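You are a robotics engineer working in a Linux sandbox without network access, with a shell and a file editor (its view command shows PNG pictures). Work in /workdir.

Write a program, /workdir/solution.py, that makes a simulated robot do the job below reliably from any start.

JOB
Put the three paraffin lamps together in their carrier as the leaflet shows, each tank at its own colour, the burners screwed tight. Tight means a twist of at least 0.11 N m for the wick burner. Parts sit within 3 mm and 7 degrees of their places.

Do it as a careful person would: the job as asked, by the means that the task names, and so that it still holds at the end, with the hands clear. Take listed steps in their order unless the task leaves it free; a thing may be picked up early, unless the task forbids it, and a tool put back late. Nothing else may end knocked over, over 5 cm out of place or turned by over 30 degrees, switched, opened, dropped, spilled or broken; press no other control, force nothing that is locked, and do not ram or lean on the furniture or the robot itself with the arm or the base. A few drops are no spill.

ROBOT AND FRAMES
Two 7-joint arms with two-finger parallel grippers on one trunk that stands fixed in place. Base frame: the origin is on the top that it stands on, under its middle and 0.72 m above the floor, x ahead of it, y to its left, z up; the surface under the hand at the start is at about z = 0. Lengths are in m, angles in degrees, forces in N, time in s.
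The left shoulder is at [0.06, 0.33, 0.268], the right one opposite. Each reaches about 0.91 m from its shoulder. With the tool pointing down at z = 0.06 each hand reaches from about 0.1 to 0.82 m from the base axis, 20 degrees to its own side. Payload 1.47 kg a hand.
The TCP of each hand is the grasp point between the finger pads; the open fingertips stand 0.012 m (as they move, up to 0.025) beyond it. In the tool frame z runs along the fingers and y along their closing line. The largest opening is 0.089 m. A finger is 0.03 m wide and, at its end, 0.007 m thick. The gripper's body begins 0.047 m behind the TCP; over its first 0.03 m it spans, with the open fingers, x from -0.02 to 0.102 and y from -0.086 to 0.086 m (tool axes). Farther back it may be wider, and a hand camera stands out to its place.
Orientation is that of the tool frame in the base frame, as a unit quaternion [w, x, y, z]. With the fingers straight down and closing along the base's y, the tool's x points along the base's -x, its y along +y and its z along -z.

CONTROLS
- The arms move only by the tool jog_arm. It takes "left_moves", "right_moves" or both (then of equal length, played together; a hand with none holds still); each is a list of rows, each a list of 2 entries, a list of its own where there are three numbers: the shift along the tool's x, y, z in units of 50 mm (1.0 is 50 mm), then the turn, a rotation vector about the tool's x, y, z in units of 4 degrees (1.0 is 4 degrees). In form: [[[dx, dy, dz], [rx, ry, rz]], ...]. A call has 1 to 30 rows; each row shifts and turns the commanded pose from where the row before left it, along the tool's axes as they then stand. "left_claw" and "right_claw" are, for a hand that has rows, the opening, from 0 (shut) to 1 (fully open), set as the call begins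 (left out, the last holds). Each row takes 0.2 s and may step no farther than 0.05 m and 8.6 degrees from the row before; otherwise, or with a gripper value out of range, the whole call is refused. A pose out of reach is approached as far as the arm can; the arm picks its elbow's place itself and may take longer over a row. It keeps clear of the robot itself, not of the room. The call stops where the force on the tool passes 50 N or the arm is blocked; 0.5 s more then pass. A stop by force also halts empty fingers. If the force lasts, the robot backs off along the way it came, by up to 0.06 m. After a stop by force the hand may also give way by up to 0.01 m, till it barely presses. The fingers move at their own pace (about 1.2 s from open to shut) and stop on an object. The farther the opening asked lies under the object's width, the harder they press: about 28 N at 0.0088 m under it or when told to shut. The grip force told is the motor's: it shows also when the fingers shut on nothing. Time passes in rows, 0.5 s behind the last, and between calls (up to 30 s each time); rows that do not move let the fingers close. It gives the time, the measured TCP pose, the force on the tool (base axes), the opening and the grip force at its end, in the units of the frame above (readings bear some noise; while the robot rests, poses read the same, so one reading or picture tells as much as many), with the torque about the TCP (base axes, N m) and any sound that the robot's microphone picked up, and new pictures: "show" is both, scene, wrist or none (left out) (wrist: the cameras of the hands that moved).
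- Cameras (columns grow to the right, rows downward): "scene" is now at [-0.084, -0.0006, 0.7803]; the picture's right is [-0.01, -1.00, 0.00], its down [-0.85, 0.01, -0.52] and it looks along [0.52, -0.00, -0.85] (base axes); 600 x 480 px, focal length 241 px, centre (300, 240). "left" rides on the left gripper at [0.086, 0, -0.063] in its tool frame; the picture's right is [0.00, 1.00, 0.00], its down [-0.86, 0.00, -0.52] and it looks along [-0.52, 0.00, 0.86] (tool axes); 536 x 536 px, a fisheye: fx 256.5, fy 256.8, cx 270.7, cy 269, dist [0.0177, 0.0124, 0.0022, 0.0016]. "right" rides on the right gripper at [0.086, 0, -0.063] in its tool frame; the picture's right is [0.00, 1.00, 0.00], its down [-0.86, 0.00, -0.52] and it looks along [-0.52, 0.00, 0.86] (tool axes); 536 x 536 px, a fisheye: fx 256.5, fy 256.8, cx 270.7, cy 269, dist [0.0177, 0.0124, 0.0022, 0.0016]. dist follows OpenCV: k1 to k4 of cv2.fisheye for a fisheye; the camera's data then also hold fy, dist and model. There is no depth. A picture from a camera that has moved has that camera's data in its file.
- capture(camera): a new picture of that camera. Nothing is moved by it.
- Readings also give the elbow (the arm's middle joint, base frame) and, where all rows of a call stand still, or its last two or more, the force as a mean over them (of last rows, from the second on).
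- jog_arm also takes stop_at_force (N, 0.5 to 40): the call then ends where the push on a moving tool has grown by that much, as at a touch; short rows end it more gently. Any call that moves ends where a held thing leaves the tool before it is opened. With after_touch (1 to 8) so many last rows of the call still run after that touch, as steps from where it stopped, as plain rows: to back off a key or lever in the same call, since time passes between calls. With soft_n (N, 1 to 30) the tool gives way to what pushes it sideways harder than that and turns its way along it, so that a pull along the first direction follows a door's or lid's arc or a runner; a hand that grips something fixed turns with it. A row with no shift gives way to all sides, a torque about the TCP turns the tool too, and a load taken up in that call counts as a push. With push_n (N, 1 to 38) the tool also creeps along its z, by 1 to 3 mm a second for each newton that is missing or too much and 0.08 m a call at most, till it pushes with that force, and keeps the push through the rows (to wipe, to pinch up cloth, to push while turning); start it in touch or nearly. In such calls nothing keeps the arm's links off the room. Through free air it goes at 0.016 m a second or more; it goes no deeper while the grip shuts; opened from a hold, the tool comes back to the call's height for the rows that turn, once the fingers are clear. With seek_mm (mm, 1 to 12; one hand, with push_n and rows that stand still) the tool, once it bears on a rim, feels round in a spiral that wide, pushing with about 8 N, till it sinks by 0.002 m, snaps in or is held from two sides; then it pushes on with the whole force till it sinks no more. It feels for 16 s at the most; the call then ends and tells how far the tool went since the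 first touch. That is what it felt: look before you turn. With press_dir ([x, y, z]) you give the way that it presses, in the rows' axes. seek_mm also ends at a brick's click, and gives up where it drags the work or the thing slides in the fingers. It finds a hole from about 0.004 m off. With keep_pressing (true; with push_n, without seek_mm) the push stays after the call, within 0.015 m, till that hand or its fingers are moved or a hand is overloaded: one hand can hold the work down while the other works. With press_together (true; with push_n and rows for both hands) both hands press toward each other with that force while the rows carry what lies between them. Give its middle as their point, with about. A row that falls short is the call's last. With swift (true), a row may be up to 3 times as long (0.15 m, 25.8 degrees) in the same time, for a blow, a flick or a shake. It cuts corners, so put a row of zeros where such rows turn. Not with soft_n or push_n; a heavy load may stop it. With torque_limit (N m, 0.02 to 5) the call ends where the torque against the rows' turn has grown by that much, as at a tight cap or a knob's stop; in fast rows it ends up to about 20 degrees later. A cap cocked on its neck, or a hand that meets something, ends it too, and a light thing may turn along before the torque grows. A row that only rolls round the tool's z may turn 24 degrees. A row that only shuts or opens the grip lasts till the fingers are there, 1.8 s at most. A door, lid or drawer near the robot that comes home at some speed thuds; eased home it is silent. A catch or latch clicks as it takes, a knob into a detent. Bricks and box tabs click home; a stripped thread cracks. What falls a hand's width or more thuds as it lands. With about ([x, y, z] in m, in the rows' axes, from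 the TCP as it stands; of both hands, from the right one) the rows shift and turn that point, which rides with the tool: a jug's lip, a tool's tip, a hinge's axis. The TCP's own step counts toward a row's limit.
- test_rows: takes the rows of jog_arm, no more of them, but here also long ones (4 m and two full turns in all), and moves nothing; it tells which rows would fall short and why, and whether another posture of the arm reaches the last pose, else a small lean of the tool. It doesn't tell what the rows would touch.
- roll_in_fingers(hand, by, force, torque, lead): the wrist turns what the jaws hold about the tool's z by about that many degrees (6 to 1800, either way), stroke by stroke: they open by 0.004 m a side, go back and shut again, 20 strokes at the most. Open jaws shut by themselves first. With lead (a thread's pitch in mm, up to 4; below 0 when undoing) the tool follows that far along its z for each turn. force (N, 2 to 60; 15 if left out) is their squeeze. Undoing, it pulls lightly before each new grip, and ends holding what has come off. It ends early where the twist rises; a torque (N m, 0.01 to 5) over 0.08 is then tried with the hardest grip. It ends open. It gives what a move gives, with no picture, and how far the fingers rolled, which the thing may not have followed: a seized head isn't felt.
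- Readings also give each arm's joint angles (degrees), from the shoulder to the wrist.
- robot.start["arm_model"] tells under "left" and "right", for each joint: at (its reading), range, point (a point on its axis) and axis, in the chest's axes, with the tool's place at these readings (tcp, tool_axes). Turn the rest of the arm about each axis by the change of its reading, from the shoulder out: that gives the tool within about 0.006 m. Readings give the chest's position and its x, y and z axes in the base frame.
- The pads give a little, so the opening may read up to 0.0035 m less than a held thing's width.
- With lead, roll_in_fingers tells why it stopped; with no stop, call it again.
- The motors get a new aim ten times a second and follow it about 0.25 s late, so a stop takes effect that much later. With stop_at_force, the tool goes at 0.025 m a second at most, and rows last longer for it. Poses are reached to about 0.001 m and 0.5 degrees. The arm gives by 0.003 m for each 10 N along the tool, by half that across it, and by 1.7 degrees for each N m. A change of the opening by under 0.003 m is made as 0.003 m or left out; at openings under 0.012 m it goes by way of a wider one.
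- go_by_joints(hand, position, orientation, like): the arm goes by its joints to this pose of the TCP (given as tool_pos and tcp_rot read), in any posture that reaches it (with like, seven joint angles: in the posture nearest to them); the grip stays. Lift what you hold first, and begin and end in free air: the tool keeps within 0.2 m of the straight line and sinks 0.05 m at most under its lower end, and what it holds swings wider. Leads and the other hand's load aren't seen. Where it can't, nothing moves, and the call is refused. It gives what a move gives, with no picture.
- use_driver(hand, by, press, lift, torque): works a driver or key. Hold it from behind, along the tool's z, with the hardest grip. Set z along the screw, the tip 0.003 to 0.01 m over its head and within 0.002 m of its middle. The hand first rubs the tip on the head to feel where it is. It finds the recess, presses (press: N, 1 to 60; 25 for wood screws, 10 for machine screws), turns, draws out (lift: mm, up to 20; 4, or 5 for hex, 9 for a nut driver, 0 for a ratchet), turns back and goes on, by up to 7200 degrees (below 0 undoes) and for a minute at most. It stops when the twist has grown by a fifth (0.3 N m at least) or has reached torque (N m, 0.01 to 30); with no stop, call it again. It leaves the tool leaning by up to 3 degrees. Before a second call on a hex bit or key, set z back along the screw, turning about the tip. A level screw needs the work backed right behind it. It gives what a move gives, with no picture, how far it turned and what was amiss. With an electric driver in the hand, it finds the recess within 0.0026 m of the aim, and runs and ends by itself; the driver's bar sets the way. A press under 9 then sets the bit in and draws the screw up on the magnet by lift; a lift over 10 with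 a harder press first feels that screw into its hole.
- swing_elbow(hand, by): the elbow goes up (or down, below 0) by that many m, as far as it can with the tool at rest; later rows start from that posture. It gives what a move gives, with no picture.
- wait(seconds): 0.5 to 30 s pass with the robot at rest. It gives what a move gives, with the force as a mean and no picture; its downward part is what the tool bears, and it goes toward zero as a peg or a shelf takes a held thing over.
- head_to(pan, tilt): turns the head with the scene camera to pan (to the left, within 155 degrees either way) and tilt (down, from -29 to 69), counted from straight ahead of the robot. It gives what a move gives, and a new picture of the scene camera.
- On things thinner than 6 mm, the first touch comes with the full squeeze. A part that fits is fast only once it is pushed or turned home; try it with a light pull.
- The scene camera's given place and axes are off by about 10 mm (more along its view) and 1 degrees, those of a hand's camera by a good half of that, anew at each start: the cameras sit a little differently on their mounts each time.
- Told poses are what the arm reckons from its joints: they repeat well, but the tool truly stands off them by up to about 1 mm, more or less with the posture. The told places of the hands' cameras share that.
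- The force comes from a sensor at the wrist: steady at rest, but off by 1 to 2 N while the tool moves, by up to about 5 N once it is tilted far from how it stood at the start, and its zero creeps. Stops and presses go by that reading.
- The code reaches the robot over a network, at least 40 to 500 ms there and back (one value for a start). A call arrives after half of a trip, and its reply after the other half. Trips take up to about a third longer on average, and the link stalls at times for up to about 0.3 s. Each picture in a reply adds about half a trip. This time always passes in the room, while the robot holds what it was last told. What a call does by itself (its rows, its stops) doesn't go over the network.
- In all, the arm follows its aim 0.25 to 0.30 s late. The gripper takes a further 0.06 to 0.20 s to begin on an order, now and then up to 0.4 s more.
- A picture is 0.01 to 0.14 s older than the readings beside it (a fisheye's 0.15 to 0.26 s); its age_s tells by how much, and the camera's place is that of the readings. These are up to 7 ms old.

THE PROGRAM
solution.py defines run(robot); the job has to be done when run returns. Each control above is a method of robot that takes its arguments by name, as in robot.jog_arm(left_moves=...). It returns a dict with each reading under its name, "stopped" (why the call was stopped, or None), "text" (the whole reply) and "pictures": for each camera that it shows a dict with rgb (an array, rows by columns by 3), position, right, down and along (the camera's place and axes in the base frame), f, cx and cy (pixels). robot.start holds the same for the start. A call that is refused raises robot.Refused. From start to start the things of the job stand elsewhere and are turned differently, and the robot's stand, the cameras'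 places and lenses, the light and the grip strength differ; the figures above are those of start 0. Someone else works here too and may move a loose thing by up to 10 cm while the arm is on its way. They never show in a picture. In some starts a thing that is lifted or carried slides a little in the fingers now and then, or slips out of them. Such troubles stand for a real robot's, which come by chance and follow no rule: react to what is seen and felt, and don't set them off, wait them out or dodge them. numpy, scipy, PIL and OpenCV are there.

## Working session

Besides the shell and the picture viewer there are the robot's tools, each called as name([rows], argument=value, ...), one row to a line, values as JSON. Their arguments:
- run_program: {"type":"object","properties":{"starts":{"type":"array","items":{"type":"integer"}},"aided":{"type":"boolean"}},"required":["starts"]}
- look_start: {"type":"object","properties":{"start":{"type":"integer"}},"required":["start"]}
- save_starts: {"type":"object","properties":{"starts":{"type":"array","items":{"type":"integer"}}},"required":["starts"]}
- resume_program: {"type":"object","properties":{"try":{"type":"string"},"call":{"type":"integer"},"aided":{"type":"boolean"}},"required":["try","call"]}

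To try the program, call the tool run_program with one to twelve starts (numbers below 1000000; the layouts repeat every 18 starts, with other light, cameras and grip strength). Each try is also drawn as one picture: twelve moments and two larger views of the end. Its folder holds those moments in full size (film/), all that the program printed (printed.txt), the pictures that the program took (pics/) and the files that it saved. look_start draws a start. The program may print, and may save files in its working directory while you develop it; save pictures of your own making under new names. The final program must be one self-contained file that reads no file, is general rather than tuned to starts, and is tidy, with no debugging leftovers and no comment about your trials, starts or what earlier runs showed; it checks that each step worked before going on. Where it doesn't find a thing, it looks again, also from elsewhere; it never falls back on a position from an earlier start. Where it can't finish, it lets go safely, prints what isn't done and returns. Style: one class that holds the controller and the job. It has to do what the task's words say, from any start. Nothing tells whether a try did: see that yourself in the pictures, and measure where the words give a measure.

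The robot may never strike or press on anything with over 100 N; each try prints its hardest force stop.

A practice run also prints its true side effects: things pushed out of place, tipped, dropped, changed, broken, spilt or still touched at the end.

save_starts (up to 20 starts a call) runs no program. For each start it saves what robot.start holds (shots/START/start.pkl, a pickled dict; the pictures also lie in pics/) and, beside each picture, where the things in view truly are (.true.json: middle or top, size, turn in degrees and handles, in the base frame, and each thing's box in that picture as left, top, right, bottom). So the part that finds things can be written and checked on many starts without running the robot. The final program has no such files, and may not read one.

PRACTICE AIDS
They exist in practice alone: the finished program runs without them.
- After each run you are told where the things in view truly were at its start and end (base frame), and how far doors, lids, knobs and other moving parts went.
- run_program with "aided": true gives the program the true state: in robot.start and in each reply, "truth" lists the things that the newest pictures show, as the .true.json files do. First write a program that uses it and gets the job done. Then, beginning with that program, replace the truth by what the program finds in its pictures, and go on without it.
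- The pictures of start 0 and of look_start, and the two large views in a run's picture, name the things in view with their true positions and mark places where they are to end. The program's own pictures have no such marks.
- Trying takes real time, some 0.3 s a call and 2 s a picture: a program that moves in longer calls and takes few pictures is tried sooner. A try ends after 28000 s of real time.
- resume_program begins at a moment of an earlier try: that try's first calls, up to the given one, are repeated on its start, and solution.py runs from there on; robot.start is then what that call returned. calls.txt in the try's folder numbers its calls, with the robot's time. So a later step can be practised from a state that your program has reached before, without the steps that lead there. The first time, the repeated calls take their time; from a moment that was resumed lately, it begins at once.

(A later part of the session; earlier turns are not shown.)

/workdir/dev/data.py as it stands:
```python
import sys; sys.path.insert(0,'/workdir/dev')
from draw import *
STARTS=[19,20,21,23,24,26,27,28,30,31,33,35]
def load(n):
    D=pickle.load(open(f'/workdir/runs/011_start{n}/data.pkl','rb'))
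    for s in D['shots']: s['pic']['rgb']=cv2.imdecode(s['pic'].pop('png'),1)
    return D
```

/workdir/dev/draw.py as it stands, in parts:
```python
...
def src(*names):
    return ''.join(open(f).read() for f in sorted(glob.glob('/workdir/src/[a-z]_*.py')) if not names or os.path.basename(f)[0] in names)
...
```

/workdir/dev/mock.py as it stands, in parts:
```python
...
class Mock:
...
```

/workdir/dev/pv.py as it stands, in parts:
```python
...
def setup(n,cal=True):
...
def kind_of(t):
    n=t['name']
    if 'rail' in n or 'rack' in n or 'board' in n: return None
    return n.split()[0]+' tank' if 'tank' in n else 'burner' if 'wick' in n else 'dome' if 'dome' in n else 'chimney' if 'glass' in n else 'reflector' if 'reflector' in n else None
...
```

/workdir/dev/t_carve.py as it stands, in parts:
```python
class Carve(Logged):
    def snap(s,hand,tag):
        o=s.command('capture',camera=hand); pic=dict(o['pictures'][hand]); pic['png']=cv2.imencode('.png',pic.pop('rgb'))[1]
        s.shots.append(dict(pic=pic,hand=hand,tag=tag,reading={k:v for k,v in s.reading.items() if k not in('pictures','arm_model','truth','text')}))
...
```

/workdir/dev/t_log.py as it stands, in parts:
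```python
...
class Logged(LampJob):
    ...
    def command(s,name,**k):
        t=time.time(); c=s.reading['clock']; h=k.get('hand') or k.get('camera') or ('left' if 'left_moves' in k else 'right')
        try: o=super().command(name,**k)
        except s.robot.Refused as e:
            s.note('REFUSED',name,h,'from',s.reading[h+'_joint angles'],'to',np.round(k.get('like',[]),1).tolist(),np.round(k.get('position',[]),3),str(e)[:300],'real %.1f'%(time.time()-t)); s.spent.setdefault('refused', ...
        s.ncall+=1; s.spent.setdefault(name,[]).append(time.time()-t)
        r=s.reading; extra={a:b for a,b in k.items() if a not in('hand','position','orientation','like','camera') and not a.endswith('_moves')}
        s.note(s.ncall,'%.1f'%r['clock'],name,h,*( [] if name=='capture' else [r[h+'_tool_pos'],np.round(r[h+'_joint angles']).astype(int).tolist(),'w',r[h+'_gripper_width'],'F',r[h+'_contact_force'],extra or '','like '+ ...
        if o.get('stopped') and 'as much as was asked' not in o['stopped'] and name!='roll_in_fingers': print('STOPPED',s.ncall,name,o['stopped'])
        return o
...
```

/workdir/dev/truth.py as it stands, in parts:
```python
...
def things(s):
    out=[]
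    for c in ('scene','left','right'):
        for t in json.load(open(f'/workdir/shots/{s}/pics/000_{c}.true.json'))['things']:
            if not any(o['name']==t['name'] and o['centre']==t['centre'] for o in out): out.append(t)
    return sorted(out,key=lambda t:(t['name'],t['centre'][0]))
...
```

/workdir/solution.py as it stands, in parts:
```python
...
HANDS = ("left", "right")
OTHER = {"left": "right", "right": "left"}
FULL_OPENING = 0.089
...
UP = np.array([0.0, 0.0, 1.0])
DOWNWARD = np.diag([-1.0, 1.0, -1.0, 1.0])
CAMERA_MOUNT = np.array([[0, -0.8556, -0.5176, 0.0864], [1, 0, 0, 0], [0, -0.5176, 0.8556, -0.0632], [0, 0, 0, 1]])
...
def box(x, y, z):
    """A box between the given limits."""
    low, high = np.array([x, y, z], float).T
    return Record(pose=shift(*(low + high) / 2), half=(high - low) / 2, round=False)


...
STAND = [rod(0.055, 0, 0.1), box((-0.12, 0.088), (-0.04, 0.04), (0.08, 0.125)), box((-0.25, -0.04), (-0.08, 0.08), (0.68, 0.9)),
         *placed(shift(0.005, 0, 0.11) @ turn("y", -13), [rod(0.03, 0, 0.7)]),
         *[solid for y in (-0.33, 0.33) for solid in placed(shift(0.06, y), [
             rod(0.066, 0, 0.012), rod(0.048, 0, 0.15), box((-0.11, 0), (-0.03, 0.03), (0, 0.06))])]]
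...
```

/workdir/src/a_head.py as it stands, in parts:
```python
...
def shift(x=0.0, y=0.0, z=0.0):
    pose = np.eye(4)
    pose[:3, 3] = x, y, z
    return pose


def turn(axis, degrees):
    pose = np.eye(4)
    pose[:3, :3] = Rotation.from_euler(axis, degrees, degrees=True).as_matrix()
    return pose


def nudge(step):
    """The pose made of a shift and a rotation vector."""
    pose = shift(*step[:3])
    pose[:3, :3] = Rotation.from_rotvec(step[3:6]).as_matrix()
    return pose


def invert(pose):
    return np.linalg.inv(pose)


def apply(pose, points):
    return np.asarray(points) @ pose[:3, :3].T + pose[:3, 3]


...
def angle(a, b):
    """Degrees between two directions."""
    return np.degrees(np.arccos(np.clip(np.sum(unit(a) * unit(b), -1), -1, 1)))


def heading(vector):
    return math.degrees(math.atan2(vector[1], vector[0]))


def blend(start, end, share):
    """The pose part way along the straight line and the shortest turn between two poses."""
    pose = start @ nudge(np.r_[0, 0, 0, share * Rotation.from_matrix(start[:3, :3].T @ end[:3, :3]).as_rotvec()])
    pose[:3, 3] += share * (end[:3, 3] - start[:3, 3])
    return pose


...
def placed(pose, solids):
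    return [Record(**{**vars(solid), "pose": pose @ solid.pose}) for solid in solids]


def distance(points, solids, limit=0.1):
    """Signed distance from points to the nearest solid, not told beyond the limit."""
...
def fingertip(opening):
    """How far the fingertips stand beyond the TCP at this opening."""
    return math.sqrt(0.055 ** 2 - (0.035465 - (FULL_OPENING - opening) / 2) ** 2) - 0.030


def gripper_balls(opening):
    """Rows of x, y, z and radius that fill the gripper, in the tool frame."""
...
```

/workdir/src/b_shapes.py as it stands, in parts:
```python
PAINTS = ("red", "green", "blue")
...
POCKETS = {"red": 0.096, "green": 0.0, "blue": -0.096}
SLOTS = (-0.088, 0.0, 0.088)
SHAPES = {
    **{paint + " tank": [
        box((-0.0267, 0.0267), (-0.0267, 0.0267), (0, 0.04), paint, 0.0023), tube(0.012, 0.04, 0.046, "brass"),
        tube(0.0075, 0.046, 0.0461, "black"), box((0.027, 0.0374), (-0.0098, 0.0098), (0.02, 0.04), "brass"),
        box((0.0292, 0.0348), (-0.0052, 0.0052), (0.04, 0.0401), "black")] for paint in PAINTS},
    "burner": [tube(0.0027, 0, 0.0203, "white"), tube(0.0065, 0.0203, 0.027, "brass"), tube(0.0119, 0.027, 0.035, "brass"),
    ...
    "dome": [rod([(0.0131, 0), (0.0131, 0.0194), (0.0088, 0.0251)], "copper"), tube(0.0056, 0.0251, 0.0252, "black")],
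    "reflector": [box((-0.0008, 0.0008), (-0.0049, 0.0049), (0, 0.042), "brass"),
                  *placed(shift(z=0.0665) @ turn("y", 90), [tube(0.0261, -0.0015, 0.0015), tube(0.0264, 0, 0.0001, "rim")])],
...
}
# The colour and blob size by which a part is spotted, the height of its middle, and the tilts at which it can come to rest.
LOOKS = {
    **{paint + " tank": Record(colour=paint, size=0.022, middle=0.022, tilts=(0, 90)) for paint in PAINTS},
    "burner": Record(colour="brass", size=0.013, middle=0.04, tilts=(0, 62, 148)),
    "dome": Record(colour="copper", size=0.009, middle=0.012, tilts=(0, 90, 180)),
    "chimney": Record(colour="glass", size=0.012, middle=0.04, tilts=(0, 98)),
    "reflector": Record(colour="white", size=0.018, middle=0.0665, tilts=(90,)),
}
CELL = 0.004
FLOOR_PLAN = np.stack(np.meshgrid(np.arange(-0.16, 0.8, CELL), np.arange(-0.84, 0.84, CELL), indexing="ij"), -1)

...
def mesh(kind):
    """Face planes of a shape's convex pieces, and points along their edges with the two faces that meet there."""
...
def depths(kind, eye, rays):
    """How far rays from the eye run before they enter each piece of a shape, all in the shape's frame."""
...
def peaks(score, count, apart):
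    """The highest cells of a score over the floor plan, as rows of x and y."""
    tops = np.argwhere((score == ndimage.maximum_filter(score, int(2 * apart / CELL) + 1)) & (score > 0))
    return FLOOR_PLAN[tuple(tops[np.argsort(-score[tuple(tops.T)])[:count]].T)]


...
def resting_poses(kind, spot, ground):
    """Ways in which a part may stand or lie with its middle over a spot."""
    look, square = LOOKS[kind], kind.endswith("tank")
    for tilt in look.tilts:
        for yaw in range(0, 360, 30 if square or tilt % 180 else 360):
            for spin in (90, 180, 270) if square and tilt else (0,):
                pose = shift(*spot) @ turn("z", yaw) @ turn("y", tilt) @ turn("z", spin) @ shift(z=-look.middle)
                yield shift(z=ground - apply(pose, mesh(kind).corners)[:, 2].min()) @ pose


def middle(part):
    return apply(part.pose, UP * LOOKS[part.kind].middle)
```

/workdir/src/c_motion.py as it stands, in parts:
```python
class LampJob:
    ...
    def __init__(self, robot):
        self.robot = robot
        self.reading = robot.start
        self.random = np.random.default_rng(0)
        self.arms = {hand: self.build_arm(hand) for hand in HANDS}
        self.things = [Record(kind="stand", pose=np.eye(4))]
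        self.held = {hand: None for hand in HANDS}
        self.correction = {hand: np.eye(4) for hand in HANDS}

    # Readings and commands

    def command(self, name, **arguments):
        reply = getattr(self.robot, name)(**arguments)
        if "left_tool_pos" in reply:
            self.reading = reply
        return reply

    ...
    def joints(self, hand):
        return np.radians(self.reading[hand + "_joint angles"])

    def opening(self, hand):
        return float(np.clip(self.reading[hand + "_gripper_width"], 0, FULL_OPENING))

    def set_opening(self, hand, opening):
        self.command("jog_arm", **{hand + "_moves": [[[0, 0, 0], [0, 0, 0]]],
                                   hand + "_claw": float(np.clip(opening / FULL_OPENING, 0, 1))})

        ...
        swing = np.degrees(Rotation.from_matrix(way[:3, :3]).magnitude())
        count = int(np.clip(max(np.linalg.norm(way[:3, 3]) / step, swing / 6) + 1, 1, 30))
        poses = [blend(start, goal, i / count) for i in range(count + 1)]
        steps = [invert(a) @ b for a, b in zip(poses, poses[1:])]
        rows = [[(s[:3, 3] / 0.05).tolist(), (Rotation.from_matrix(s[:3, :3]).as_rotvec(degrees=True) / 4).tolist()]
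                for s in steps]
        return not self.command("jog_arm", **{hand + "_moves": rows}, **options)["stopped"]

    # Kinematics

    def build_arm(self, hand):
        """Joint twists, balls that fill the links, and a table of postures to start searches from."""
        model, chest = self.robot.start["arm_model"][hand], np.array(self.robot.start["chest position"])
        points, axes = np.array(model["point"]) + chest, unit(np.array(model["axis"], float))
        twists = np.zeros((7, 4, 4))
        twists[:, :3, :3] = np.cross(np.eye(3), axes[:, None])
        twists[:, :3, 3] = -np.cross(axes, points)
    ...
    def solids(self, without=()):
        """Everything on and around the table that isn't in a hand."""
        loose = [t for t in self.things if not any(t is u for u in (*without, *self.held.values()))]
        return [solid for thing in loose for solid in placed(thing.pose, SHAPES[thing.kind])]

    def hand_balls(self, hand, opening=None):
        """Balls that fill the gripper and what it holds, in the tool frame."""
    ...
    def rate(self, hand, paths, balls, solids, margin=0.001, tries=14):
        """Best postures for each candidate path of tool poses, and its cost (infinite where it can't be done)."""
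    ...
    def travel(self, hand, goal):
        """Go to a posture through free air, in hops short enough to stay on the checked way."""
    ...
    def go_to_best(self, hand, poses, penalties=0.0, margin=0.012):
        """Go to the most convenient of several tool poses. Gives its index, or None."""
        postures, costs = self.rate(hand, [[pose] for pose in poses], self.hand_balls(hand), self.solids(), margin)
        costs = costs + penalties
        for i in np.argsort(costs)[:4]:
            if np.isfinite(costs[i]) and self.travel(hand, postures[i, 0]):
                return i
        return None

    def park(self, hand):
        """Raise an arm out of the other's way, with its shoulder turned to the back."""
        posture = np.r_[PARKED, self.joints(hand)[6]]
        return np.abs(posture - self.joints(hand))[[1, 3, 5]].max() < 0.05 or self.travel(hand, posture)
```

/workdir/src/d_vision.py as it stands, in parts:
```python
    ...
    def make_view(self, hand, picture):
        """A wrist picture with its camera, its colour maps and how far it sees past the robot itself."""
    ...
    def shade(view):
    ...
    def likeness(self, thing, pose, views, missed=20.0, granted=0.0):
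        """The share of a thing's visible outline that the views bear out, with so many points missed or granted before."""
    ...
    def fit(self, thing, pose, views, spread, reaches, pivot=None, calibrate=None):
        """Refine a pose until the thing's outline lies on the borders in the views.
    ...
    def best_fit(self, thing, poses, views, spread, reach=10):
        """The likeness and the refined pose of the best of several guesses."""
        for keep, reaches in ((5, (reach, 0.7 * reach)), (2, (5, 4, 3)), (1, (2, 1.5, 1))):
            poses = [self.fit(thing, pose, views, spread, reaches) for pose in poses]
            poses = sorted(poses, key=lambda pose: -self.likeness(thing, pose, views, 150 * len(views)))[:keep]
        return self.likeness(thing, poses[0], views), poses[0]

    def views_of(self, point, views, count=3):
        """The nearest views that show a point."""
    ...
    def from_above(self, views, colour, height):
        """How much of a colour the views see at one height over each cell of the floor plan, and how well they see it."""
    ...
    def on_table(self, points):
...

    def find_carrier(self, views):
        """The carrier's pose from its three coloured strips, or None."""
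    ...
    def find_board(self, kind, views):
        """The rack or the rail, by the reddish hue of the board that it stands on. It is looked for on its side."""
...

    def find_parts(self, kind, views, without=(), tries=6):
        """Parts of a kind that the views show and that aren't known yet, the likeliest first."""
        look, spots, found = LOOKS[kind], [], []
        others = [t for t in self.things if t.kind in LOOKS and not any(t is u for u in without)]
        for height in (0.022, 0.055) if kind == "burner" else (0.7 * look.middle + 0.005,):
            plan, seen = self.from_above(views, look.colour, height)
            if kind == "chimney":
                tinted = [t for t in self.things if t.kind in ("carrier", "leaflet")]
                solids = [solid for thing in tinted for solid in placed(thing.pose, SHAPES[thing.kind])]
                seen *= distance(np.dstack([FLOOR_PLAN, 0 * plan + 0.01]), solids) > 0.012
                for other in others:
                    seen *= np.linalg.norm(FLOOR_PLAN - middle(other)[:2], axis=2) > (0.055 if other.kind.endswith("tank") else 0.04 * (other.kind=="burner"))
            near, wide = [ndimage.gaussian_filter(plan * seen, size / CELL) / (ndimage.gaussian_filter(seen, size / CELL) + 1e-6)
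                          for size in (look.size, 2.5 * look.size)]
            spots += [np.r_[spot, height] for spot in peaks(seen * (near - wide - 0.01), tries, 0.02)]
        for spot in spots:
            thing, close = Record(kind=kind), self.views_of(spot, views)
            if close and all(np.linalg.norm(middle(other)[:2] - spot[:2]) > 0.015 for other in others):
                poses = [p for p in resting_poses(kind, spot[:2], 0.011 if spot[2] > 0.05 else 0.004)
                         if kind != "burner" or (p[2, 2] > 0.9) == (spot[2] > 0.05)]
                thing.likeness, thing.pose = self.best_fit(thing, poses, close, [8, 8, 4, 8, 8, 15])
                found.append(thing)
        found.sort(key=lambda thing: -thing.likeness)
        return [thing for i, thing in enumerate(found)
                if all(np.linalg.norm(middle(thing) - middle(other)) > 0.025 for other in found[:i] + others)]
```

```bash
cd /workdir; export OMP_NUM_THREADS=1 OPENBLAS_NUM_THREADS=1; python - <<'E'
p='src/b_shapes.py'; s=open(p).read()
s=s.replace('''CELL = 0.004
''','''# The steps in the leaflet's order. A part is held at a height on its axis, across one of its sides (spin, offset, width).
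# Its seat is given on its base; it enters that by so much, and is pushed with so many newtons till the slack or less is left.
STEPS = {
    "tank": Record(sides=((0, 0, 0.0541), (90, 0.005, 0.0641)), spins=2, height=0.029,
                   base="carrier", seat=shift(-0.0045, 0, 0.014), entry=0.0145, push=12, slack=0.005),
    "burner": Record(sides=((0, 0, 0.0422),), spins=18, height=0.042,
                     base="tank", seat=shift(z=0.019), entry=0.027, push=5, slack=0.012),
    "dome": Record(sides=((0, 0, 0.0269),), spins=18, height=0.0185,
                   base="burner", seat=shift(z=0.038), entry=0.022, push=4, slack=0.004),
    "reflector": Record(sides=((90, 0, 0.003),), spins=2, height=0.068,
                        base="tank", seat=shift(0.032, 0, 0.022), entry=0.018, push=5, slack=0.008),
    "chimney": Record(sides=((0, 0, 0.0296),), spins=18, height=0.083,
                      base="burner", seat=shift(z=0.038), entry=0.025, push=4, slack=0.004),
}
HOVER = 0.06
SPARE = 0.016
TIGHTENING = 0.16
CELL = 0.004
''')
s+='''

def family(kind):
    return kind.split()[-1]


def tilt(pose):
    return angle(pose[:3, 2], UP)


def level(pose):
    """The upright pose with the same origin and heading."""
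    return shift(*pose[:3, 3]) @ turn("z", heading(pose[:3, 0]))


def spins(kind):
    """Turns about its axis under which a part fits its seat alike."""
    count = 1 if family(kind) == "tank" else STEPS[kind].spins
    return [turn("z", 360 * i / count) for i in range(count)]


def is_at(part, pose, reach=0.003, degrees=7.0):
    offset = invert(pose) @ part.pose
    facing = {"tank": offset[0, 0], "reflector": abs(offset[0, 0])}.get(family(part.kind), 1)
    return np.linalg.norm(offset[:3, 3]) < reach and min(offset[2, 2], facing) > math.cos(math.radians(degrees))


def grips(kind, side, pitch, depth):
    """Tool poses, in a part's frame, that hold it across a side with the fingertips so deep beyond the holding height."""
    step, (spin, offset, width) = STEPS[family(kind)], side
    return [shift(offset, 0, step.height) @ turn("z", spin + 360 * i / step.spins) @ DOWNWARD @ turn("y", pitch)
            @ shift(z=depth - fingertip(width)) for i in range(step.spins)]


class Stuck(Exception):
    """The job can't go on."""
'''
s=s.replace('''        for yaw in range(0, 360, 30 if square or tilt % 180 else 360):
            for spin in (90, 180, 270) if square and tilt else (0,):
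                pose = shift(*spot) @ turn("z", yaw) @ turn("y", tilt) @ turn("z", spin) @ shift(z=-look.middle)''','''        for yaw in range(0, 360, 30 if square or lean % 180 else 360):
            for spin in (90, 180, 270) if square and lean else (0,):
                pose = shift(*spot) @ turn("z", yaw) @ turn("y", lean) @ turn("z", spin) @ shift(z=-look.middle)''').replace("    for tilt in look.tilts:","    for lean in look.tilts:")
open(p,'w').write(s)

p='src/c_motion.py'; s=open(p).read()
s=s.replace('''        self.things = [Record(kind="stand", pose=np.eye(4))]
''','''        self.things = [Record(kind="stand", pose=np.eye(4))]
        self.room, self.carrier = Record(kind="room", pose=None), Record(kind="carrier", pose=None)
        self.places = [Record(step=step, paint=paint, kind=f"{paint} tank" if step == "tank" else step, part=None)
                       for step in STEPS for paint in PAINTS]
        self.unexplored = True
''')
old=s[s.index('    def set_opening'):s.index('    # Kinematics')]
new='''    def set_opening(self, hand, opening, **options):
        return self.command("jog_arm", **{hand + "_moves": [[[0, 0, 0], [0, 0, 0]]],
                                          hand + "_claw": float(np.clip(opening / FULL_OPENING, 0, 1))}, **options)

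    def glide(self, hand, *goals, step=0.025, **options):
        """Move the tool along straight lines through some poses. Tells whether it got there without being stopped."""
        poses = [self.tool(hand)]
        for start, goal in zip(poses + list(goals), goals):
            way = invert(start) @ goal
            swing = np.degrees(Rotation.from_matrix(way[:3, :3]).magnitude())
            count = min(int(max(np.linalg.norm(way[:3, 3]) / step, swing / 6)) + 1, 30 // len(goals))
            poses += [blend(start, goal, (i + 1) / count) for i in range(count)]
        steps = [invert(a) @ b for a, b in zip(poses, poses[1:])]
        rows = [[(s[:3, 3] / 0.05).tolist(), (Rotation.from_matrix(s[:3, :3]).as_rotvec(degrees=True) / 4).tolist()]
                for s in steps]
        return not self.command("jog_arm", **{hand + "_moves": rows}, **options)["stopped"]

    def rise(self, hand, by):
        return self.glide(hand, shift(z=by) @ self.tool(hand))

'''
s=s.replace(old,new)
s=s.replace('''        return [solid for thing in loose for solid in placed(thing.pose, SHAPES[thing.kind])]
''','''        unknown = [box((-1, 1), (-1, 1), (0, 0.095))] if self.unexplored else []
        return [solid for thing in loose for solid in placed(thing.pose, SHAPES[thing.kind])] + unknown
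''')
s=s.replace('''        postures, costs = self.rate(hand, [[pose] for pose in poses], self.hand_balls(hand), self.solids(), margin)
''','''        self.park(OTHER[hand])
        postures, costs = self.rate(hand, [[pose] for pose in poses], self.hand_balls(hand), self.solids(), margin)
''')
open(p,'w').write(s)

p='src/d_vision.py'; s=open(p).read()
old=s[s.index('    def find_parts'):]
new='''    def ground(self, spot):
        """The height of the table, board or carrier under a spot."""
        eye = np.r_[spot[:2], 1.0]
        return max(1 - depths(t.kind, apply(invert(t.pose), eye), -t.pose[2:3, :3]).min()
                   for t in self.things if t.kind in ("room", "carrier", "rack", "rail"))

    def identify(self, part, poses, views):
        """Give a part the likeliest of some poses, squared up where it stands upright."""
        part.likeness, pose = self.best_fit(part, poses, views, [8, 8, 4, 8, 8, 15])
        is_round = len(spins(part.kind)) > 2
        if tilt(pose) < 4 and part.kind != "reflector":
            pose = shift(*pose[:3, 3]) if is_round else level(pose)
            pose = self.fit(part, pose, views, [3, 3, 2, 0.01, 0.01, 0.01 if is_round else 3], (3, 2, 1.5, 1))
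        elif is_round:
            pose = pose @ turn("z", heading(pose[2, :2]))
        part.pose = pose
        if part.kind == "chimney" and tilt(pose) > 45:
            part.likeness -= 0.25
        return part

    def find_parts(self, kind, views, tries=6):
        """Parts of a kind that the views show and that aren't known yet, the likeliest first."""
        look, spots, found, others = LOOKS[kind], [], [], [t for t in self.things if t.kind in LOOKS]
        for height in {"burner": (0.022, 0.055), "reflector": (0.004,)}.get(kind, (0.7 * look.middle + 0.005,)):
            plan, seen = self.from_above(views, look.colour, height)
            if kind in ("chimney", "reflector"):
                tinted = [s for t in self.things if t.kind in ("carrier", "leaflet") for s in placed(t.pose, SHAPES[t.kind])]
                seen *= distance(np.dstack([FLOOR_PLAN, 0 * plan + 0.01]), tinted) > 0.012
                for other in others:
                    seen *= np.linalg.norm(FLOOR_PLAN - middle(other)[:2], axis=2) > {"tank": 0.055, "burner": 0.04}.get(family(other.kind), 0)
            near, wide = [ndimage.gaussian_filter(plan * seen, size / CELL) / (ndimage.gaussian_filter(seen, size / CELL) + 1e-6)
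                          for size in (look.size, 2.5 * look.size)]
            spots += [np.r_[spot, height] for spot in peaks(seen * (near - wide - 0.01), tries, 0.02)]
        for spot in spots:
            close = self.views_of(spot, views)
            if close and all(np.linalg.norm(middle(other)[:2] - spot[:2]) > 0.015 for other in others):
                poses = [p for p in resting_poses(kind, spot[:2], 0.011 if spot[2] > 0.05 else 0.004)
                         if kind != "burner" or (p[2, 2] > 0.9) == (spot[2] > 0.05)]
                found.append(self.identify(Record(kind=kind, tries=0), poses, close))
        found.sort(key=lambda part: -part.likeness)
        return [part for i, part in enumerate(found) if part.likeness > look.enough
                and all(np.linalg.norm(middle(part) - middle(other)) > 0.025 for other in found[:i] + others)]
'''
s=s.replace(old,new)
open(p,'w').write(s)
p='src/b_shapes.py'; s=open(p).read()
s=s.replace("tilts=(0, 90)) for paint","tilts=(0, 90), enough=0.5) for paint").replace("tilts=(0, 62, 148))","tilts=(0, 62, 148), enough=0.32)").replace("tilts=(0, 90, 180))","tilts=(0, 90, 180), enough=0.5)").replace("tilts=(0, 98))","tilts=(0, 98), enough=0.42)").replace("tilts=(90,))","tilts=(90,), enough=0.3)")
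s=s.replace("# The colour and blob size by which a part is spotted, the height of its middle, and the tilts at which it can come to rest.","# The colour and blob size by which a part is spotted, the height of its middle, the tilts at which it can come to rest,\n# and the likeness that is enough to believe in it.")
open(p,'w').write(s)
E
cat > src/e_job.py <<'E'

    # Looking around

    def look(self, hand, opening=None):
        """A view from where the hand is, once it has come to rest."""
        if opening is None:
            reply = self.command("jog_arm", **{hand + "_moves": [[[0, 0, 0], [0, 0, 0]]]}, show="wrist")
        else:
            reply = self.set_opening(hand, opening, show="wrist")
        view = self.make_view(hand, reply["pictures"][hand])
        if self.held[hand]:
            self.held[hand].pose = view.tool @ self.held[hand].grip
        return view

    def look_from(self, hand, poses, penalties=0.0, margin=0.012):
        """A list with the view from the most convenient of some tool poses, empty if none can be reached."""
        return [] if self.go_to_best(hand, poses, penalties, margin) is None else [self.look(hand)]

    def look_at(self, hand, point, away, eyes):
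        """The same for a view of a point, from another side than the given eyes."""
        ways = [(yaw, pitch) for yaw in range(0, 360, 30) for pitch in (0, -20, 20)]
        poses = [shift(*point) @ turn("z", yaw) @ DOWNWARD @ turn("y", pitch) @ shift(-0.01, 0, -away) for yaw, pitch in ways]
        penalties = [abs(pitch) / 10 + sum(30 * np.exp(-(angle((pose @ CAMERA_MOUNT)[:3, 3] - point, eye - point) / 22) ** 2)
                                           for eye in eyes) for pose, (_, pitch) in zip(poses, ways)]
        return self.look_from(hand, poses, np.array(penalties))

    def overlook(self, hand, offset=0.0):
        """Views of the hand's side of the table from high up."""
        side, views = 1 if hand == "left" else -1, []
        for x, y, yaw in ((0.02, 0.3, 90), (0.25, 0.38, 0), (0.1, 0.33, -90), (-0.02, 0.42, 180)):
            station = self.room.pose @ shift(x + offset, side * (y - offset), 0.29)
            views += self.look_from(hand, [station @ turn("z", side * yaw + more) @ DOWNWARD @ turn("y", pitch)
                                           for more in (0, -30, 30) for pitch in (0, 12)], margin=0.02)
        return views

    def locate_carrier(self, hand, views):
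        """Find the carrier in these views, or else from high up."""
        for y in (0.0, 0.15, -0.15, 0.3, -0.3, None):
            pose = self.find_carrier(views)
            if pose is not None:
                return level(pose)
            if y is not None:
                views = self.look_from(hand, [shift(0.25, y, 0.33) @ turn("z", yaw) @ DOWNWARD for yaw in (0, 30, -30)])
        raise Stuck("the carrier can't be found")

    def calibrate(self, hand, views):
        """Look at the carrier's strips from all sides, and refine the camera's place with these and the given views."""
        close = []
        for yaws, back in (((0, 20, -20), (0.02, 0, 0.13)), ((90, 70, 110), (0, 0, 0.11)),
                           ((180, 150, -150), (0.04, 0, 0.11)), ((-90, -70, -110), (0, 0, 0.11))):
            close += self.look_from(hand, [self.carrier.pose @ shift(-0.043, 0, 0.028) @ turn("z", yaw) @ DOWNWARD
                                           @ shift(*-np.array(back)) for yaw in yaws])
        self.carrier.pose = self.fit(self.carrier, self.carrier.pose, close + views, [10, 10, 0.01, 0.01, 0.01, 3],
                                     (30, 20, 12, 8, 5, 3, 2, 1, 1), calibrate=hand)
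        for view in views:
            self.shade(view)
        return self.likeness(self.carrier, self.carrier.pose, close) > 0.55

    def survey(self):
        """Find the carrier, calibrate both cameras on it, and find what else is on the table."""
        views = [self.make_view(hand, self.robot.start["pictures"][hand]) for hand in HANDS]
        for hand in HANDS:
            if self.tool(hand)[2, 3] < 0.32:
                self.rise(hand, 0.33 - self.tool(hand)[2, 3])
        self.room.pose = self.carrier.pose = self.locate_carrier("left", views)
        leaflet = Record(kind="leaflet", pose=self.room.pose @ shift(0.133))
        self.things += [self.room, self.carrier, leaflet]
        for hand in ("right", "left"):
            for _ in range(3):
                views += self.overlook(hand)
                views += self.look_from(hand, [self.carrier.pose @ shift(-0.043, 0, 0.028) @ turn("z", yaw) @ DOWNWARD
                                               @ turn("y", 15) @ shift(-0.03, 0, -0.27) for yaw in (0, 20, -20)])
                if self.calibrate(hand, [view for view in views if view.hand == hand]):
                    break
                self.correction[hand], views = np.eye(4), [view for view in views if view.hand != hand]
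                self.carrier.pose = self.locate_carrier(hand, [])
            else:
                raise Stuck(f"the {hand} camera can't be calibrated")
        leaflet.pose = self.best_fit(leaflet, [leaflet.pose], views, [10, 10, 0.1, 0.1, 2, 3], 15)[1]
        for kind in ("rack", "rail"):
            self.things.append(self.find_board(kind, views))
        for slot in SLOTS:
            pose = self.things[-1].pose @ shift(slot, 0, 0.008)
            self.things.append(Record(kind="reflector", pose=pose, tries=0))
        self.take_stock(views)
        self.unexplored = False

    def missing(self):
        """How many parts of each kind have no known whereabouts."""
        counts = {kind: sum(p.kind == kind for p in self.places) - sum(t.kind == kind for t in self.things) for kind in LOOKS}
        return {kind: count for kind, count in counts.items() if count > 0}

    def take_stock(self, views):
        for kind, count in self.missing().items():
            self.things += self.find_parts(kind, views, 3 + count)[:count]

    def forget(self, part):
        self.things = [thing for thing in self.things if thing is not part]

    def search(self, hand, around=None):
        """Look for the missing parts: around a point first, then over the whole table."""
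        views, self.unexplored = [], True
        for _ in range(0 if around is None else 4):
            views += self.look_at(hand, np.r_[around[:2], 0.02], 0.2, [view.pose[:3, 3] for view in views])
            if len(views) > 1:
                self.take_stock(views)
            if not self.missing():
                break
        for looker, offset in itertools.product((hand, OTHER[hand]), (0.05, -0.1)):
            if self.missing():
                views = views[-4:] + self.overlook(looker, offset)
                self.take_stock(views)
        self.unexplored = False

    def loose_parts(self):
        taken = [place.part for place in self.places] + list(self.held.values())
        return [thing for thing in self.things if thing.kind in LOOKS and not any(thing is part for part in taken)]

    def has_gone(self, thing, view):
        pose = self.fit(thing, thing.pose, [view], [3, 3, 1, 2, 2, 3], (5, 3, 2))
        return self.likeness(thing, pose, [view], missed=0, granted=20) < 0.3

    def inspect(self, part, views):
        """Measure a part in close views and check on its neighbours. What is no longer in its place is looked for."""
        spot = middle(part)
        others = [] if part.kind == "reflector" else resting_poses(part.kind, spot[:2], self.ground(spot))
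        self.identify(part, [part.pose, *others], views)
        there = part.likeness > 0.8 * LOOKS[part.kind].enough and not self.has_gone(part, views[-1])
        gone = [other for other in self.loose_parts() if other is not part and other.kind != "reflector"
                and np.linalg.norm(middle(other) - spot) < 0.17 and self.has_gone(other, views[-1])]
        for thing in gone + ([] if there else [part]):
            self.forget(thing)
        if gone or not there:
            self.search(views[-1].hand, middle(gone[0]) if there else spot)
        return there and not gone

    # Seats

    def place(self, step, paint):
        return next(place for place in self.places if (place.step, place.paint) == (step, paint))

    def base(self, place):
        return self.carrier if place.step == "tank" else self.place(STEPS[place.step].base, place.paint).part

    def seat(self, place):
        return level(self.base(place).pose) @ shift(y=POCKETS[place.paint] * (place.step == "tank")) @ STEPS[place.step].seat

    def relocate(self, thing, pose):
        """Note a thing's new pose, and with it that of all that sits on it."""
        for place in self.places:
            if place.part and self.base(place) is thing:
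                self.relocate(place.part, pose @ invert(thing.pose) @ place.part.pose)
        thing.pose = pose

    def measure_base(self, place, view):
        """Refine where the seat's base stands. Tells whether it is about where it was."""
        if self.has_gone(self.carrier, view):
            self.relocate(self.carrier, self.locate_carrier(view.hand, [view]))
            return False
        base = self.base(place)
        self.relocate(base, self.fit(base, base.pose, [view], [2, 2, 0.05, 0.01, 0.01, 0.01 if base.kind == "burner" else 1],
                                     (5, 3, 2, 1.5, 1, 1)))
        return True

    def free_spots(self, part):
        """Upright poses on the bare table near a part."""
        spots = middle(part) * [1, 1, 0] + [apply(turn("z", yaw), [away, 0, 0]) for away in (0.01, 0.07, 0.13, 0.2)
                                            for yaw in range(0, 360, 45)]
        bare = self.on_table(spots) & (distance(spots + 0.06 * UP, self.solids([part])) > 0.0595)
        return [shift(*spot) for spot in spots[bare][:8]]

    # Planning

    def rate_setting(self, hand, part, grip, width, goals, entry):
        """The best postures, tool poses and costs for setting a held part down at each goal, at each of its spins."""
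        tools = [goal @ spin @ grip for goal in goals for spin in spins(part.kind)[::1 + (len(goals) > 3)]]
        balls = np.vstack([gripper_balls(width + 0.7 * SPARE), gripper_balls(width)])
        postures, costs = self.rate(hand, [[shift(z=entry + 0.02) @ tool, tool] for tool in tools], balls, self.solids([part]), 0.0005)
        return postures[:, 0], tools, costs

    def plan_with(self, hand, part, goals, pitches):
        """The cheapest way for a hand to take a part so that it can be set at one of the goals, or None."""
        step, solids, best = STEPS[family(part.kind)], self.solids([part]), Record(cost=np.inf)
        for pitch, side in itertools.product(pitches, step.sides):
            penalty = abs(pitch) / 10 + 3 * (pitch != 0) * (part.kind == "burner") + 2 * (side is not step.sides[0])
            if best.cost < penalty + 5:
                continue
            depths_ = (0.008,) if tilt(part.pose) < 30 else (0.008, 0.002)
            options = [(grip, depth) for depth in depths_ for grip in grips(part.kind, side, pitch, depth)]
            tools = [part.pose @ grip for grip, _ in options]
            paths = [[tool @ shift(z=-HOVER), tool @ shift(z=-0.02), tool, shift(z=0.05) @ tool] for tool in tools]
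            postures, costs = self.rate(hand, paths, np.vstack([gripper_balls(side[2] + SPARE), gripper_balls(side[2])]), solids)
            costs += [penalty + 400 * (0.008 - depth) for _, depth in options]
            for i in np.argsort(costs)[:1 if step.spins > 2 else 2]:
                if costs[i] < best.cost:
                    cost = costs[i] + self.rate_setting(hand, part, options[i][0], side[2], goals, step.entry)[2].min()
                    if cost < best.cost:
                        best = Record(cost=cost, hand=hand, grip=options[i][0], width=side[2], pitch=pitch,
                                      posture=postures[i, 0], hover=paths[i][0])
        return best if np.isfinite(best.cost) else None

    def plan(self, part, place, hands):
        """How to take a part to its seat or, if it lies too flat for that, how to stand it up on the table."""
        pitches = [sign * pitch for pitch in range(0, 61, 10) for sign in (1, -1)][1:]
        steepest = 50 if part.kind == "burner" else 20
        for final in (True, False):
            for hand in hands:
                self.park(OTHER[hand])
                goals = [self.seat(place)] if final else self.free_spots(part)
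                if goals and (final or part.kind not in ("burner", "reflector")):
                    plan = self.plan_with(hand, part, goals, [p for p in pitches if abs(p) <= steepest or not final])
                    if plan:
                        plan.goals, plan.place = goals, place if final else None
                        return plan
        return None

    # Handling

    def approach(self, part, place):
        """Measure a part from two sides and bring an open hand over it. Gives the plan for it, or None."""
        near = "left" if middle(part)[1] > self.room.pose[1, 3] else "right"
        plan = self.plan(part, place, (near, OTHER[near]))
        if plan is None:
            return None
        hand, top = plan.hand, apply(part.pose, mesh(part.kind).corners)[:, 2].max()
        views = self.look_at(hand, np.r_[middle(part)[:2], top], 0.07, [(plan.hover @ CAMERA_MOUNT)[:3, 3]])
        for _ in range(3):
            if not self.travel(hand, plan.posture):
                return None
            views.append(self.look(hand, plan.width + SPARE))
            plan = self.inspect(part, views[-2:]) and self.plan(part, place, (hand,))
            if not plan:
                return None
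            if (np.abs(plan.posture - self.joints(hand)).max() < 0.5 and self.opening(hand) > plan.width + SPARE - 0.004
                    and np.linalg.norm((plan.hover - self.tool(hand))[:3, 3]) < 0.015):
                return plan
        return None

    def grasp(self, part, plan):
        """Go down on a part and shut the fingers. If they don't find it, they open and come back."""
        hand, goal = plan.hand, part.pose @ plan.grip
        if self.glide(hand, goal @ shift(z=0.01 - HOVER), goal, stop_at_force=8):
            self.set_opening(hand, 0)
            if abs(self.opening(hand) - plan.width) < min(0.004, 0.5 * plan.width):
                miss = invert(self.tool(hand)) @ goal
                pitch = Rotation.from_matrix(miss[:3, :3]).as_rotvec()[1]
                part.grip = nudge([miss[0, 3], 0, miss[2, 3], 0, pitch, 0]) @ invert(plan.grip)
                part.width, self.held[hand] = self.opening(hand), part
                return True
            self.set_opening(hand, plan.width + SPARE)
        self.glide(hand, plan.hover)
        return False

    def holds(self, hand):
        """Whether the part is still between the fingers. If not, it is looked for."""
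        part = self.held[hand]
        if self.opening(hand) > 0.5 * part.width:
            return True
        self.held[hand] = None
        self.forget(part)
        self.set_opening(hand, 0.06)
        self.search(hand, self.tool(hand)[:3, 3])
        return False

    def release(self, hand, **options):
        """Open the fingers and go straight up. Gives the view from there."""
        part, self.held[hand] = self.held[hand], None
        part.pose = self.tool(hand) @ part.grip
        if self.opening(hand) < part.width + 0.006:
            self.set_opening(hand, part.width + 0.7 * SPARE)
        self.rise(hand, HOVER)
        return self.look(hand)

    def carry(self, hand, goals, entry):
        """Take the held part to hover over one of the goals. Gives the goal that it hovers over, or None."""
        part = self.held[hand]
        foot = (self.tool(hand) @ part.grip)[2, 3]
        self.rise(hand, max(0.05, goals[0][2, 3] + entry + 0.025 - foot))
        postures, tools, costs = self.rate_setting(hand, part, invert(part.grip), part.width, goals, entry)
        for i in np.argsort(costs)[:4]:
            if self.opening(hand) > 0.5 * part.width and np.isfinite(costs[i]) and self.travel(hand, postures[i]):
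                return tools[i] @ part.grip
        return None

    def measure_held(self, view):
        """Refine how the part sits in the fingers, where it may have slid."""
        part = self.held[view.hand]
        part.pose = self.fit(part, part.pose, [view], [0.5, 0.3, 1.5, 0.05, 0.4, 0.3], (6, 4, 3, 2, 1.5, 1), view.tool @ shift(z=0.015))
        part.grip = invert(view.tool) @ part.pose

    def lower(self, hand, goal, entry, push):
        """Let the held part down until it touches. Gives how far its foot then stands above the goal."""
        part = self.held[hand]
        tool = goal @ invert(part.grip)
        self.glide(hand, shift(z=entry + 0.006) @ tool)
        self.glide(hand, shift(z=entry + 0.004) @ tool, shift(z=-0.006) @ tool, stop_at_force=push)
        return (self.tool(hand) @ part.grip)[2, 3] - goal[2, 3]

    def insert(self, hand, place, spin):
        """Set the held part into its seat, looking again and shifting a little whenever it lands on the rim."""
        step, part = STEPS[place.step], self.held[hand]
        for x, y in ((0, 0), (0, 0), (1, 0), (-1, 0), (0, 1), (0, -1), (2, 0), (-2, 0)):
            view = self.look(hand)
            if self.opening(hand) < 0.5 * part.width or not self.measure_base(place, view):
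                return False
            self.measure_held(view)
            across = level(self.tool(hand))[:3, :3] @ [0.001 * x, 0.001 * y, 0]
            if self.lower(hand, shift(*across) @ self.seat(place) @ spin, step.entry, step.push) < step.slack:
                return self.opening(hand) > 0.5 * part.width
            self.rise(hand, self.seat(place)[2, 3] + step.entry + 0.015 - (self.tool(hand) @ part.grip)[2, 3])
        return False

    def screw(self, hand):
        """Turn the held burner until it is tight."""
        for _ in range(2):
            reply = self.command("roll_in_fingers", hand=hand, by=1500, force=20, torque=TIGHTENING, lead=2.0)
            if "rose to the torque" in reply["text"]:
                return True
        return False

    def confirm(self, place, part, view):
        """Whether a part that has been let go sits in its seat. It is measured anew if it doesn't seem to."""
        seat = self.seat(place)
        part.pose = self.fit(part, seat @ self.nearest_spin(part, seat), [view], [1.5, 1.5, 0.3, 0.5, 0.5, 1], (4, 3, 2, 1.5, 1))
        if is_at(part, seat) and not self.has_gone(part, view):
            return True
        views = [view] + self.look_at(view.hand, middle(part), 0.1, [view.pose[:3, 3]])
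        return self.inspect(part, views) and self.measure_base(place, views[-1]) and is_at(part, self.seat(place))

    @staticmethod
    def nearest_spin(part, seat):
        return max(spins(part.kind), key=lambda spin: (seat @ spin)[:3, 0] @ part.pose[:3, 0])

    def put_down(self, hand, goals):
        """Stand the held part on the table, or where it came from."""
        goal = self.carry(hand, goals, 0.03)
        if self.holds(hand):
            part = self.held[hand]
            self.measure_held(self.look(hand))
            if goal is None:
                goal = self.tool(hand) @ part.grip
                goal[2, 3] = 0
            self.lower(hand, goal, 0.03 if part.kind in ("burner", "reflector") else 0.005, 4)
            self.release(hand)

    def install(self, part, place):
        """One try at bringing a part into its place, or at least nearer to that."""
        plan = self.approach(part, place)
        if plan is None or not self.grasp(part, plan):
            return
        hand, step, origin = plan.hand, STEPS[place.step], part.pose
        if plan.place is None:
            return self.put_down(hand, plan.goals)
        if not (part.kind == "burner" and is_at(part, shift(z=0.003) @ self.seat(place), 0.005)):
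            for _ in range(2):
                goal = self.carry(hand, [self.seat(place)], step.entry)
                if goal is not None and self.insert(hand, place, invert(self.seat(place)) @ goal):
                    break
                if not self.holds(hand):
                    return
            else:
                return self.put_down(hand, [origin] if tilt(origin) < 4 else self.free_spots(part))
        done = part.kind != "burner" or plan.pitch == 0 and self.screw(hand)
        view = self.release(hand)
        if done and self.confirm(place, part, view):
            place.part = part

    def do_step(self, step):
        """Fill the three places of a step, the farthest from the parts first."""
        for _ in range(14):
            places = [place for place in self.places if place.step == step and place.part is None]
            if not places:
                return
            parts = [part for part in self.loose_parts() if family(part.kind) == step]
            if not parts:
                self.search("left" if step in ("tank", "burner") else "right")
                if all(family(part.kind) != step for part in self.loose_parts()):
                    raise Stuck(f"a {step} can't be found")
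                continue
            pairs = [(part, place) for part in parts for place in places if place.kind == part.kind]
            part, place = min(pairs, key=lambda pair: self.urgency(*pair))
            part.tries += 1
            self.install(part, place)
        if any(place.step == step and place.part is None for place in self.places):
            raise Stuck(f"a {step} can't be put in")

    def urgency(self, part, place):
        """A rank for taking this part to this place next, the lowest first."""
        side, seat = np.sign(middle(part)[1] - self.room.pose[1, 3]), self.seat(place)
        if is_at(part, seat, 0.01, 20):
            return part.tries - 3
        height = apply(part.pose, mesh(part.kind).corners)[:, 2].max()
        return part.tries + side * POCKETS[place.paint] - height + 0.1 * abs(middle(part)[1] - self.room.pose[1, 3])

    def run(self):
        try:
            self.survey()
            for step in STEPS:
                self.do_step(step)
        except (Stuck, self.robot.Refused) as problem:
            print("Giving up:", problem)
        for hand in HANDS:
            if self.held[hand]:
                self.put_down(hand, self.free_spots(self.held[hand]))
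            self.park(hand)
        left = [f"{place.step} of the {place.paint} lamp" for place in self.places if place.part is None]
        print("Not done: " + ", ".join(left) if left else "The three lamps are put together.")
E
cat > /tmp/chk.py <<'E'
import sys; sys.path.insert(0,'/workdir/dev')
from draw import *
exec(src(),globals())
E
python /tmp/chk.py
```

```text
(no output)
```

```bash
cd /workdir; export OMP_NUM_THREADS=1 OPENBLAS_NUM_THREADS=1; cat > dev/mkworld.py <<'E'
from pv import *
for n in map(int,sys.argv[1:]):
    j,V=setup(n); P=shift(*j.car[:2]); t0=time.time()
    j.carrier.pose=j.room.pose=P; j.things+=[j.room,j.carrier,Record(kind='leaflet',pose=P@shift(0.133))]
    vs=[v for v in V if v.tag[:3] in('sur','sta') or v.tag=='cal4']
    for k in('rack','rail'): j.things.append(j.find_board(k,vs))
    for slot in SLOTS: j.things.append(Record(kind='reflector',pose=j.things[5].pose@shift(slot,0,0.008),tries=0))
    j.take_stock(vs)
    T=[t for v in V[:2]+vs for t in v.truth if kind_of(t)]; s=''
    for f in j.things[6:]:
        k=f.kind; cen=apply(f.pose,[0.005,0,0.023] if 'tank' in k else [0,0,dict(burner=.03,dome=.0125,chimney=.048,reflector=0.047)[k]])
        t=min([t for t in T if kind_of(t)==k],key=lambda t:np.linalg.norm(t['centre']-cen)); e=np.linalg.norm(t['centre']-cen)*1e3
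        s+=' |%s %.2f e%.0f'%(family(k)[0],getattr(f,'likeness',0),e)+(' t%.0f/%d'%(tilt(f.pose),t['tilt']) if max(tilt(f.pose),t['tilt'])>2 else '')
    print(n,j.missing(),s,round(time.time()-t0,1),flush=True)
    pickle.dump([vars(t) for t in j.things],open(f'/workdir/dev/world{n}.pkl','wb'))
E
(python dev/mkworld.py 19 20 21 23 24 26 > /tmp/a1.txt 2>&1 & python dev/mkworld.py 27 28 30 31 33 35 > /tmp/a2.txt 2>&1; wait); cat /tmp/a1.txt /tmp/a2.txt
cat > dev/tplan.py <<'E'
import sys; sys.path.insert(0,'/workdir/dev')
from draw import *
exec(src(),globals())
from mock import Mock
import time
class J(LampJob):
    def look(s,hand,opening=None):
        if opening is not None: s.set_opening(hand,opening)
        s.looks+=1
        if s.held[hand]: s.held[hand].pose=s.tool(hand)@s.held[hand].grip
        return Record(hand=hand,tool=s.tool(hand),pose=s.tool(hand)@CAMERA_MOUNT)
    def set_opening(s,hand,o,**k): return super().set_opening(hand,s.w if o==0 else o)
    def grasp(s,part,plan):
        s.w=plan.width; s.txt+=' | %s %s t%d p%d c%.1f%s'%(family(part.kind)[0],plan.hand[0],tilt(part.pose),plan.pitch,plan.cost,'' if plan.place else ' STAND'); return super().grasp(part,plan)
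    def inspect(s,part,views):
        if len(views)<2: s.txt+=' ONEVIEW'
        else: s.sep.append(angle(views[0].pose[:3,3]-middle(part),views[1].pose[:3,3]-middle(part)))
        if tilt(part.pose)<4 and len(spins(part.kind))>2: part.pose=shift(*part.pose[:3,3])
        return True
    def measure_base(s,*a): return True
    def measure_held(s,*a): pass
    def confirm(s,place,part,view): part.pose=s.seat(place); return True
    def screw(s,h): return True
    def lower(s,hand,goal,entry,push):
        s.glide(hand,goal@invert(s.held[hand].grip)); return 0
    def survey(s):
        s.things=[Record(**d) for d in pickle.load(open(f'/workdir/dev/world{s.n}.pkl','rb'))]; s.room,s.carrier=s.things[1:3]
        for h in HANDS: s.rise(h,max(0,0.33-s.tool(h)[2,3]))
        s.unexplored=False
    def travel(s,h,g):
        r=super().travel(h,g); s.travels+=1
        if not r: s.txt+=' NOROUTE'
        return r
    def plan(s,part,place,hands):
        r=super().plan(part,place,hands)
        if r is None: s.txt+=' NOPLAN(%s)'%part.kind
        return r
for n in map(int,sys.argv[1:]):
    m=Mock(n%18); j=J(m); m.job=j; j.n=n; j.txt=''; j.looks=j.travels=0; j.sep=[]; t0=time.time()
    j.run(); print(n,j.txt,'\n    calls',m.n,'travels',j.travels,'looks',j.looks,'sep',round(min(j.sep)),'cpu %.0f'%(time.time()-t0),flush=True)
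E
(python dev/tplan.py 19 20 21 23 24 26 > /tmp/a1.txt 2>&1 & python dev/tplan.py 27 28 30 31 33 35 > /tmp/a2.txt 2>&1; wait); cat /tmp/a1.txt /tmp/a2.txt
```

```text
Traceback (most recent call last):
  File "/workdir/dev/mkworld.py", line 8, in <module>
    j.take_stock(vs)
    ^^^^^^^^^^^^
AttributeError: 'LampJob' object has no attribute 'take_stock'
Traceback (most recent call last):
  File "/workdir/dev/mkworld.py", line 8, in <module>
    j.take_stock(vs)
    ^^^^^^^^^^^^
AttributeError: 'LampJob' object has no attribute 'take_stock'
Traceback (most recent call last):
  File "/workdir/dev/tplan.py", line 40, in <module>
    j.run(); print(n,j.txt,'\n    calls',m.n,'travels',j.travels,'looks',j.looks,'sep',round(min(j.sep)),'cpu %.0f'%(time.time()-t0),flush=True)
    ~~~~~^^
  File "<string>", line 1274, in run
  File "/workdir/dev/tplan.py", line 27, in survey
    s.things=[Record(**d) for d in pickle.load(open(f'/workdir/dev/world{s.n}.pkl','rb'))]; s.room,s.carrier=s.things[1:3]
                                               ~~~~^^^^^^^^^^^^^^^^^^^^^^^^^^^^^^^^^^^^^
FileNotFoundError: [Errno 2] No such file or directory: '/workdir/dev/world19.pkl'
Traceback (most recent call last):
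  File "/workdir/dev/tplan.py", line 40, in <module>
    j.run(); print(n,j.txt,'\n    calls',m.n,'travels',j.travels,'looks',j.looks,'sep',round(min(j.sep)),'cpu %.0f'%(time.time()-t0),flush=True)
    ~~~~~^^
  File "<string>", line 1274, in run
  File "/workdir/dev/tplan.py", line 27, in survey
    s.things=[Record(**d) for d in pickle.load(open(f'/workdir/dev/world{s.n}.pkl','rb'))]; s.room,s.carrier=s.things[1:3]
                                               ~~~~^^^^^^^^^^^^^^^^^^^^^^^^^^^^^^^^^^^^^
FileNotFoundError: [Errno 2] No such file or directory: '/workdir/dev/world27.pkl'
```

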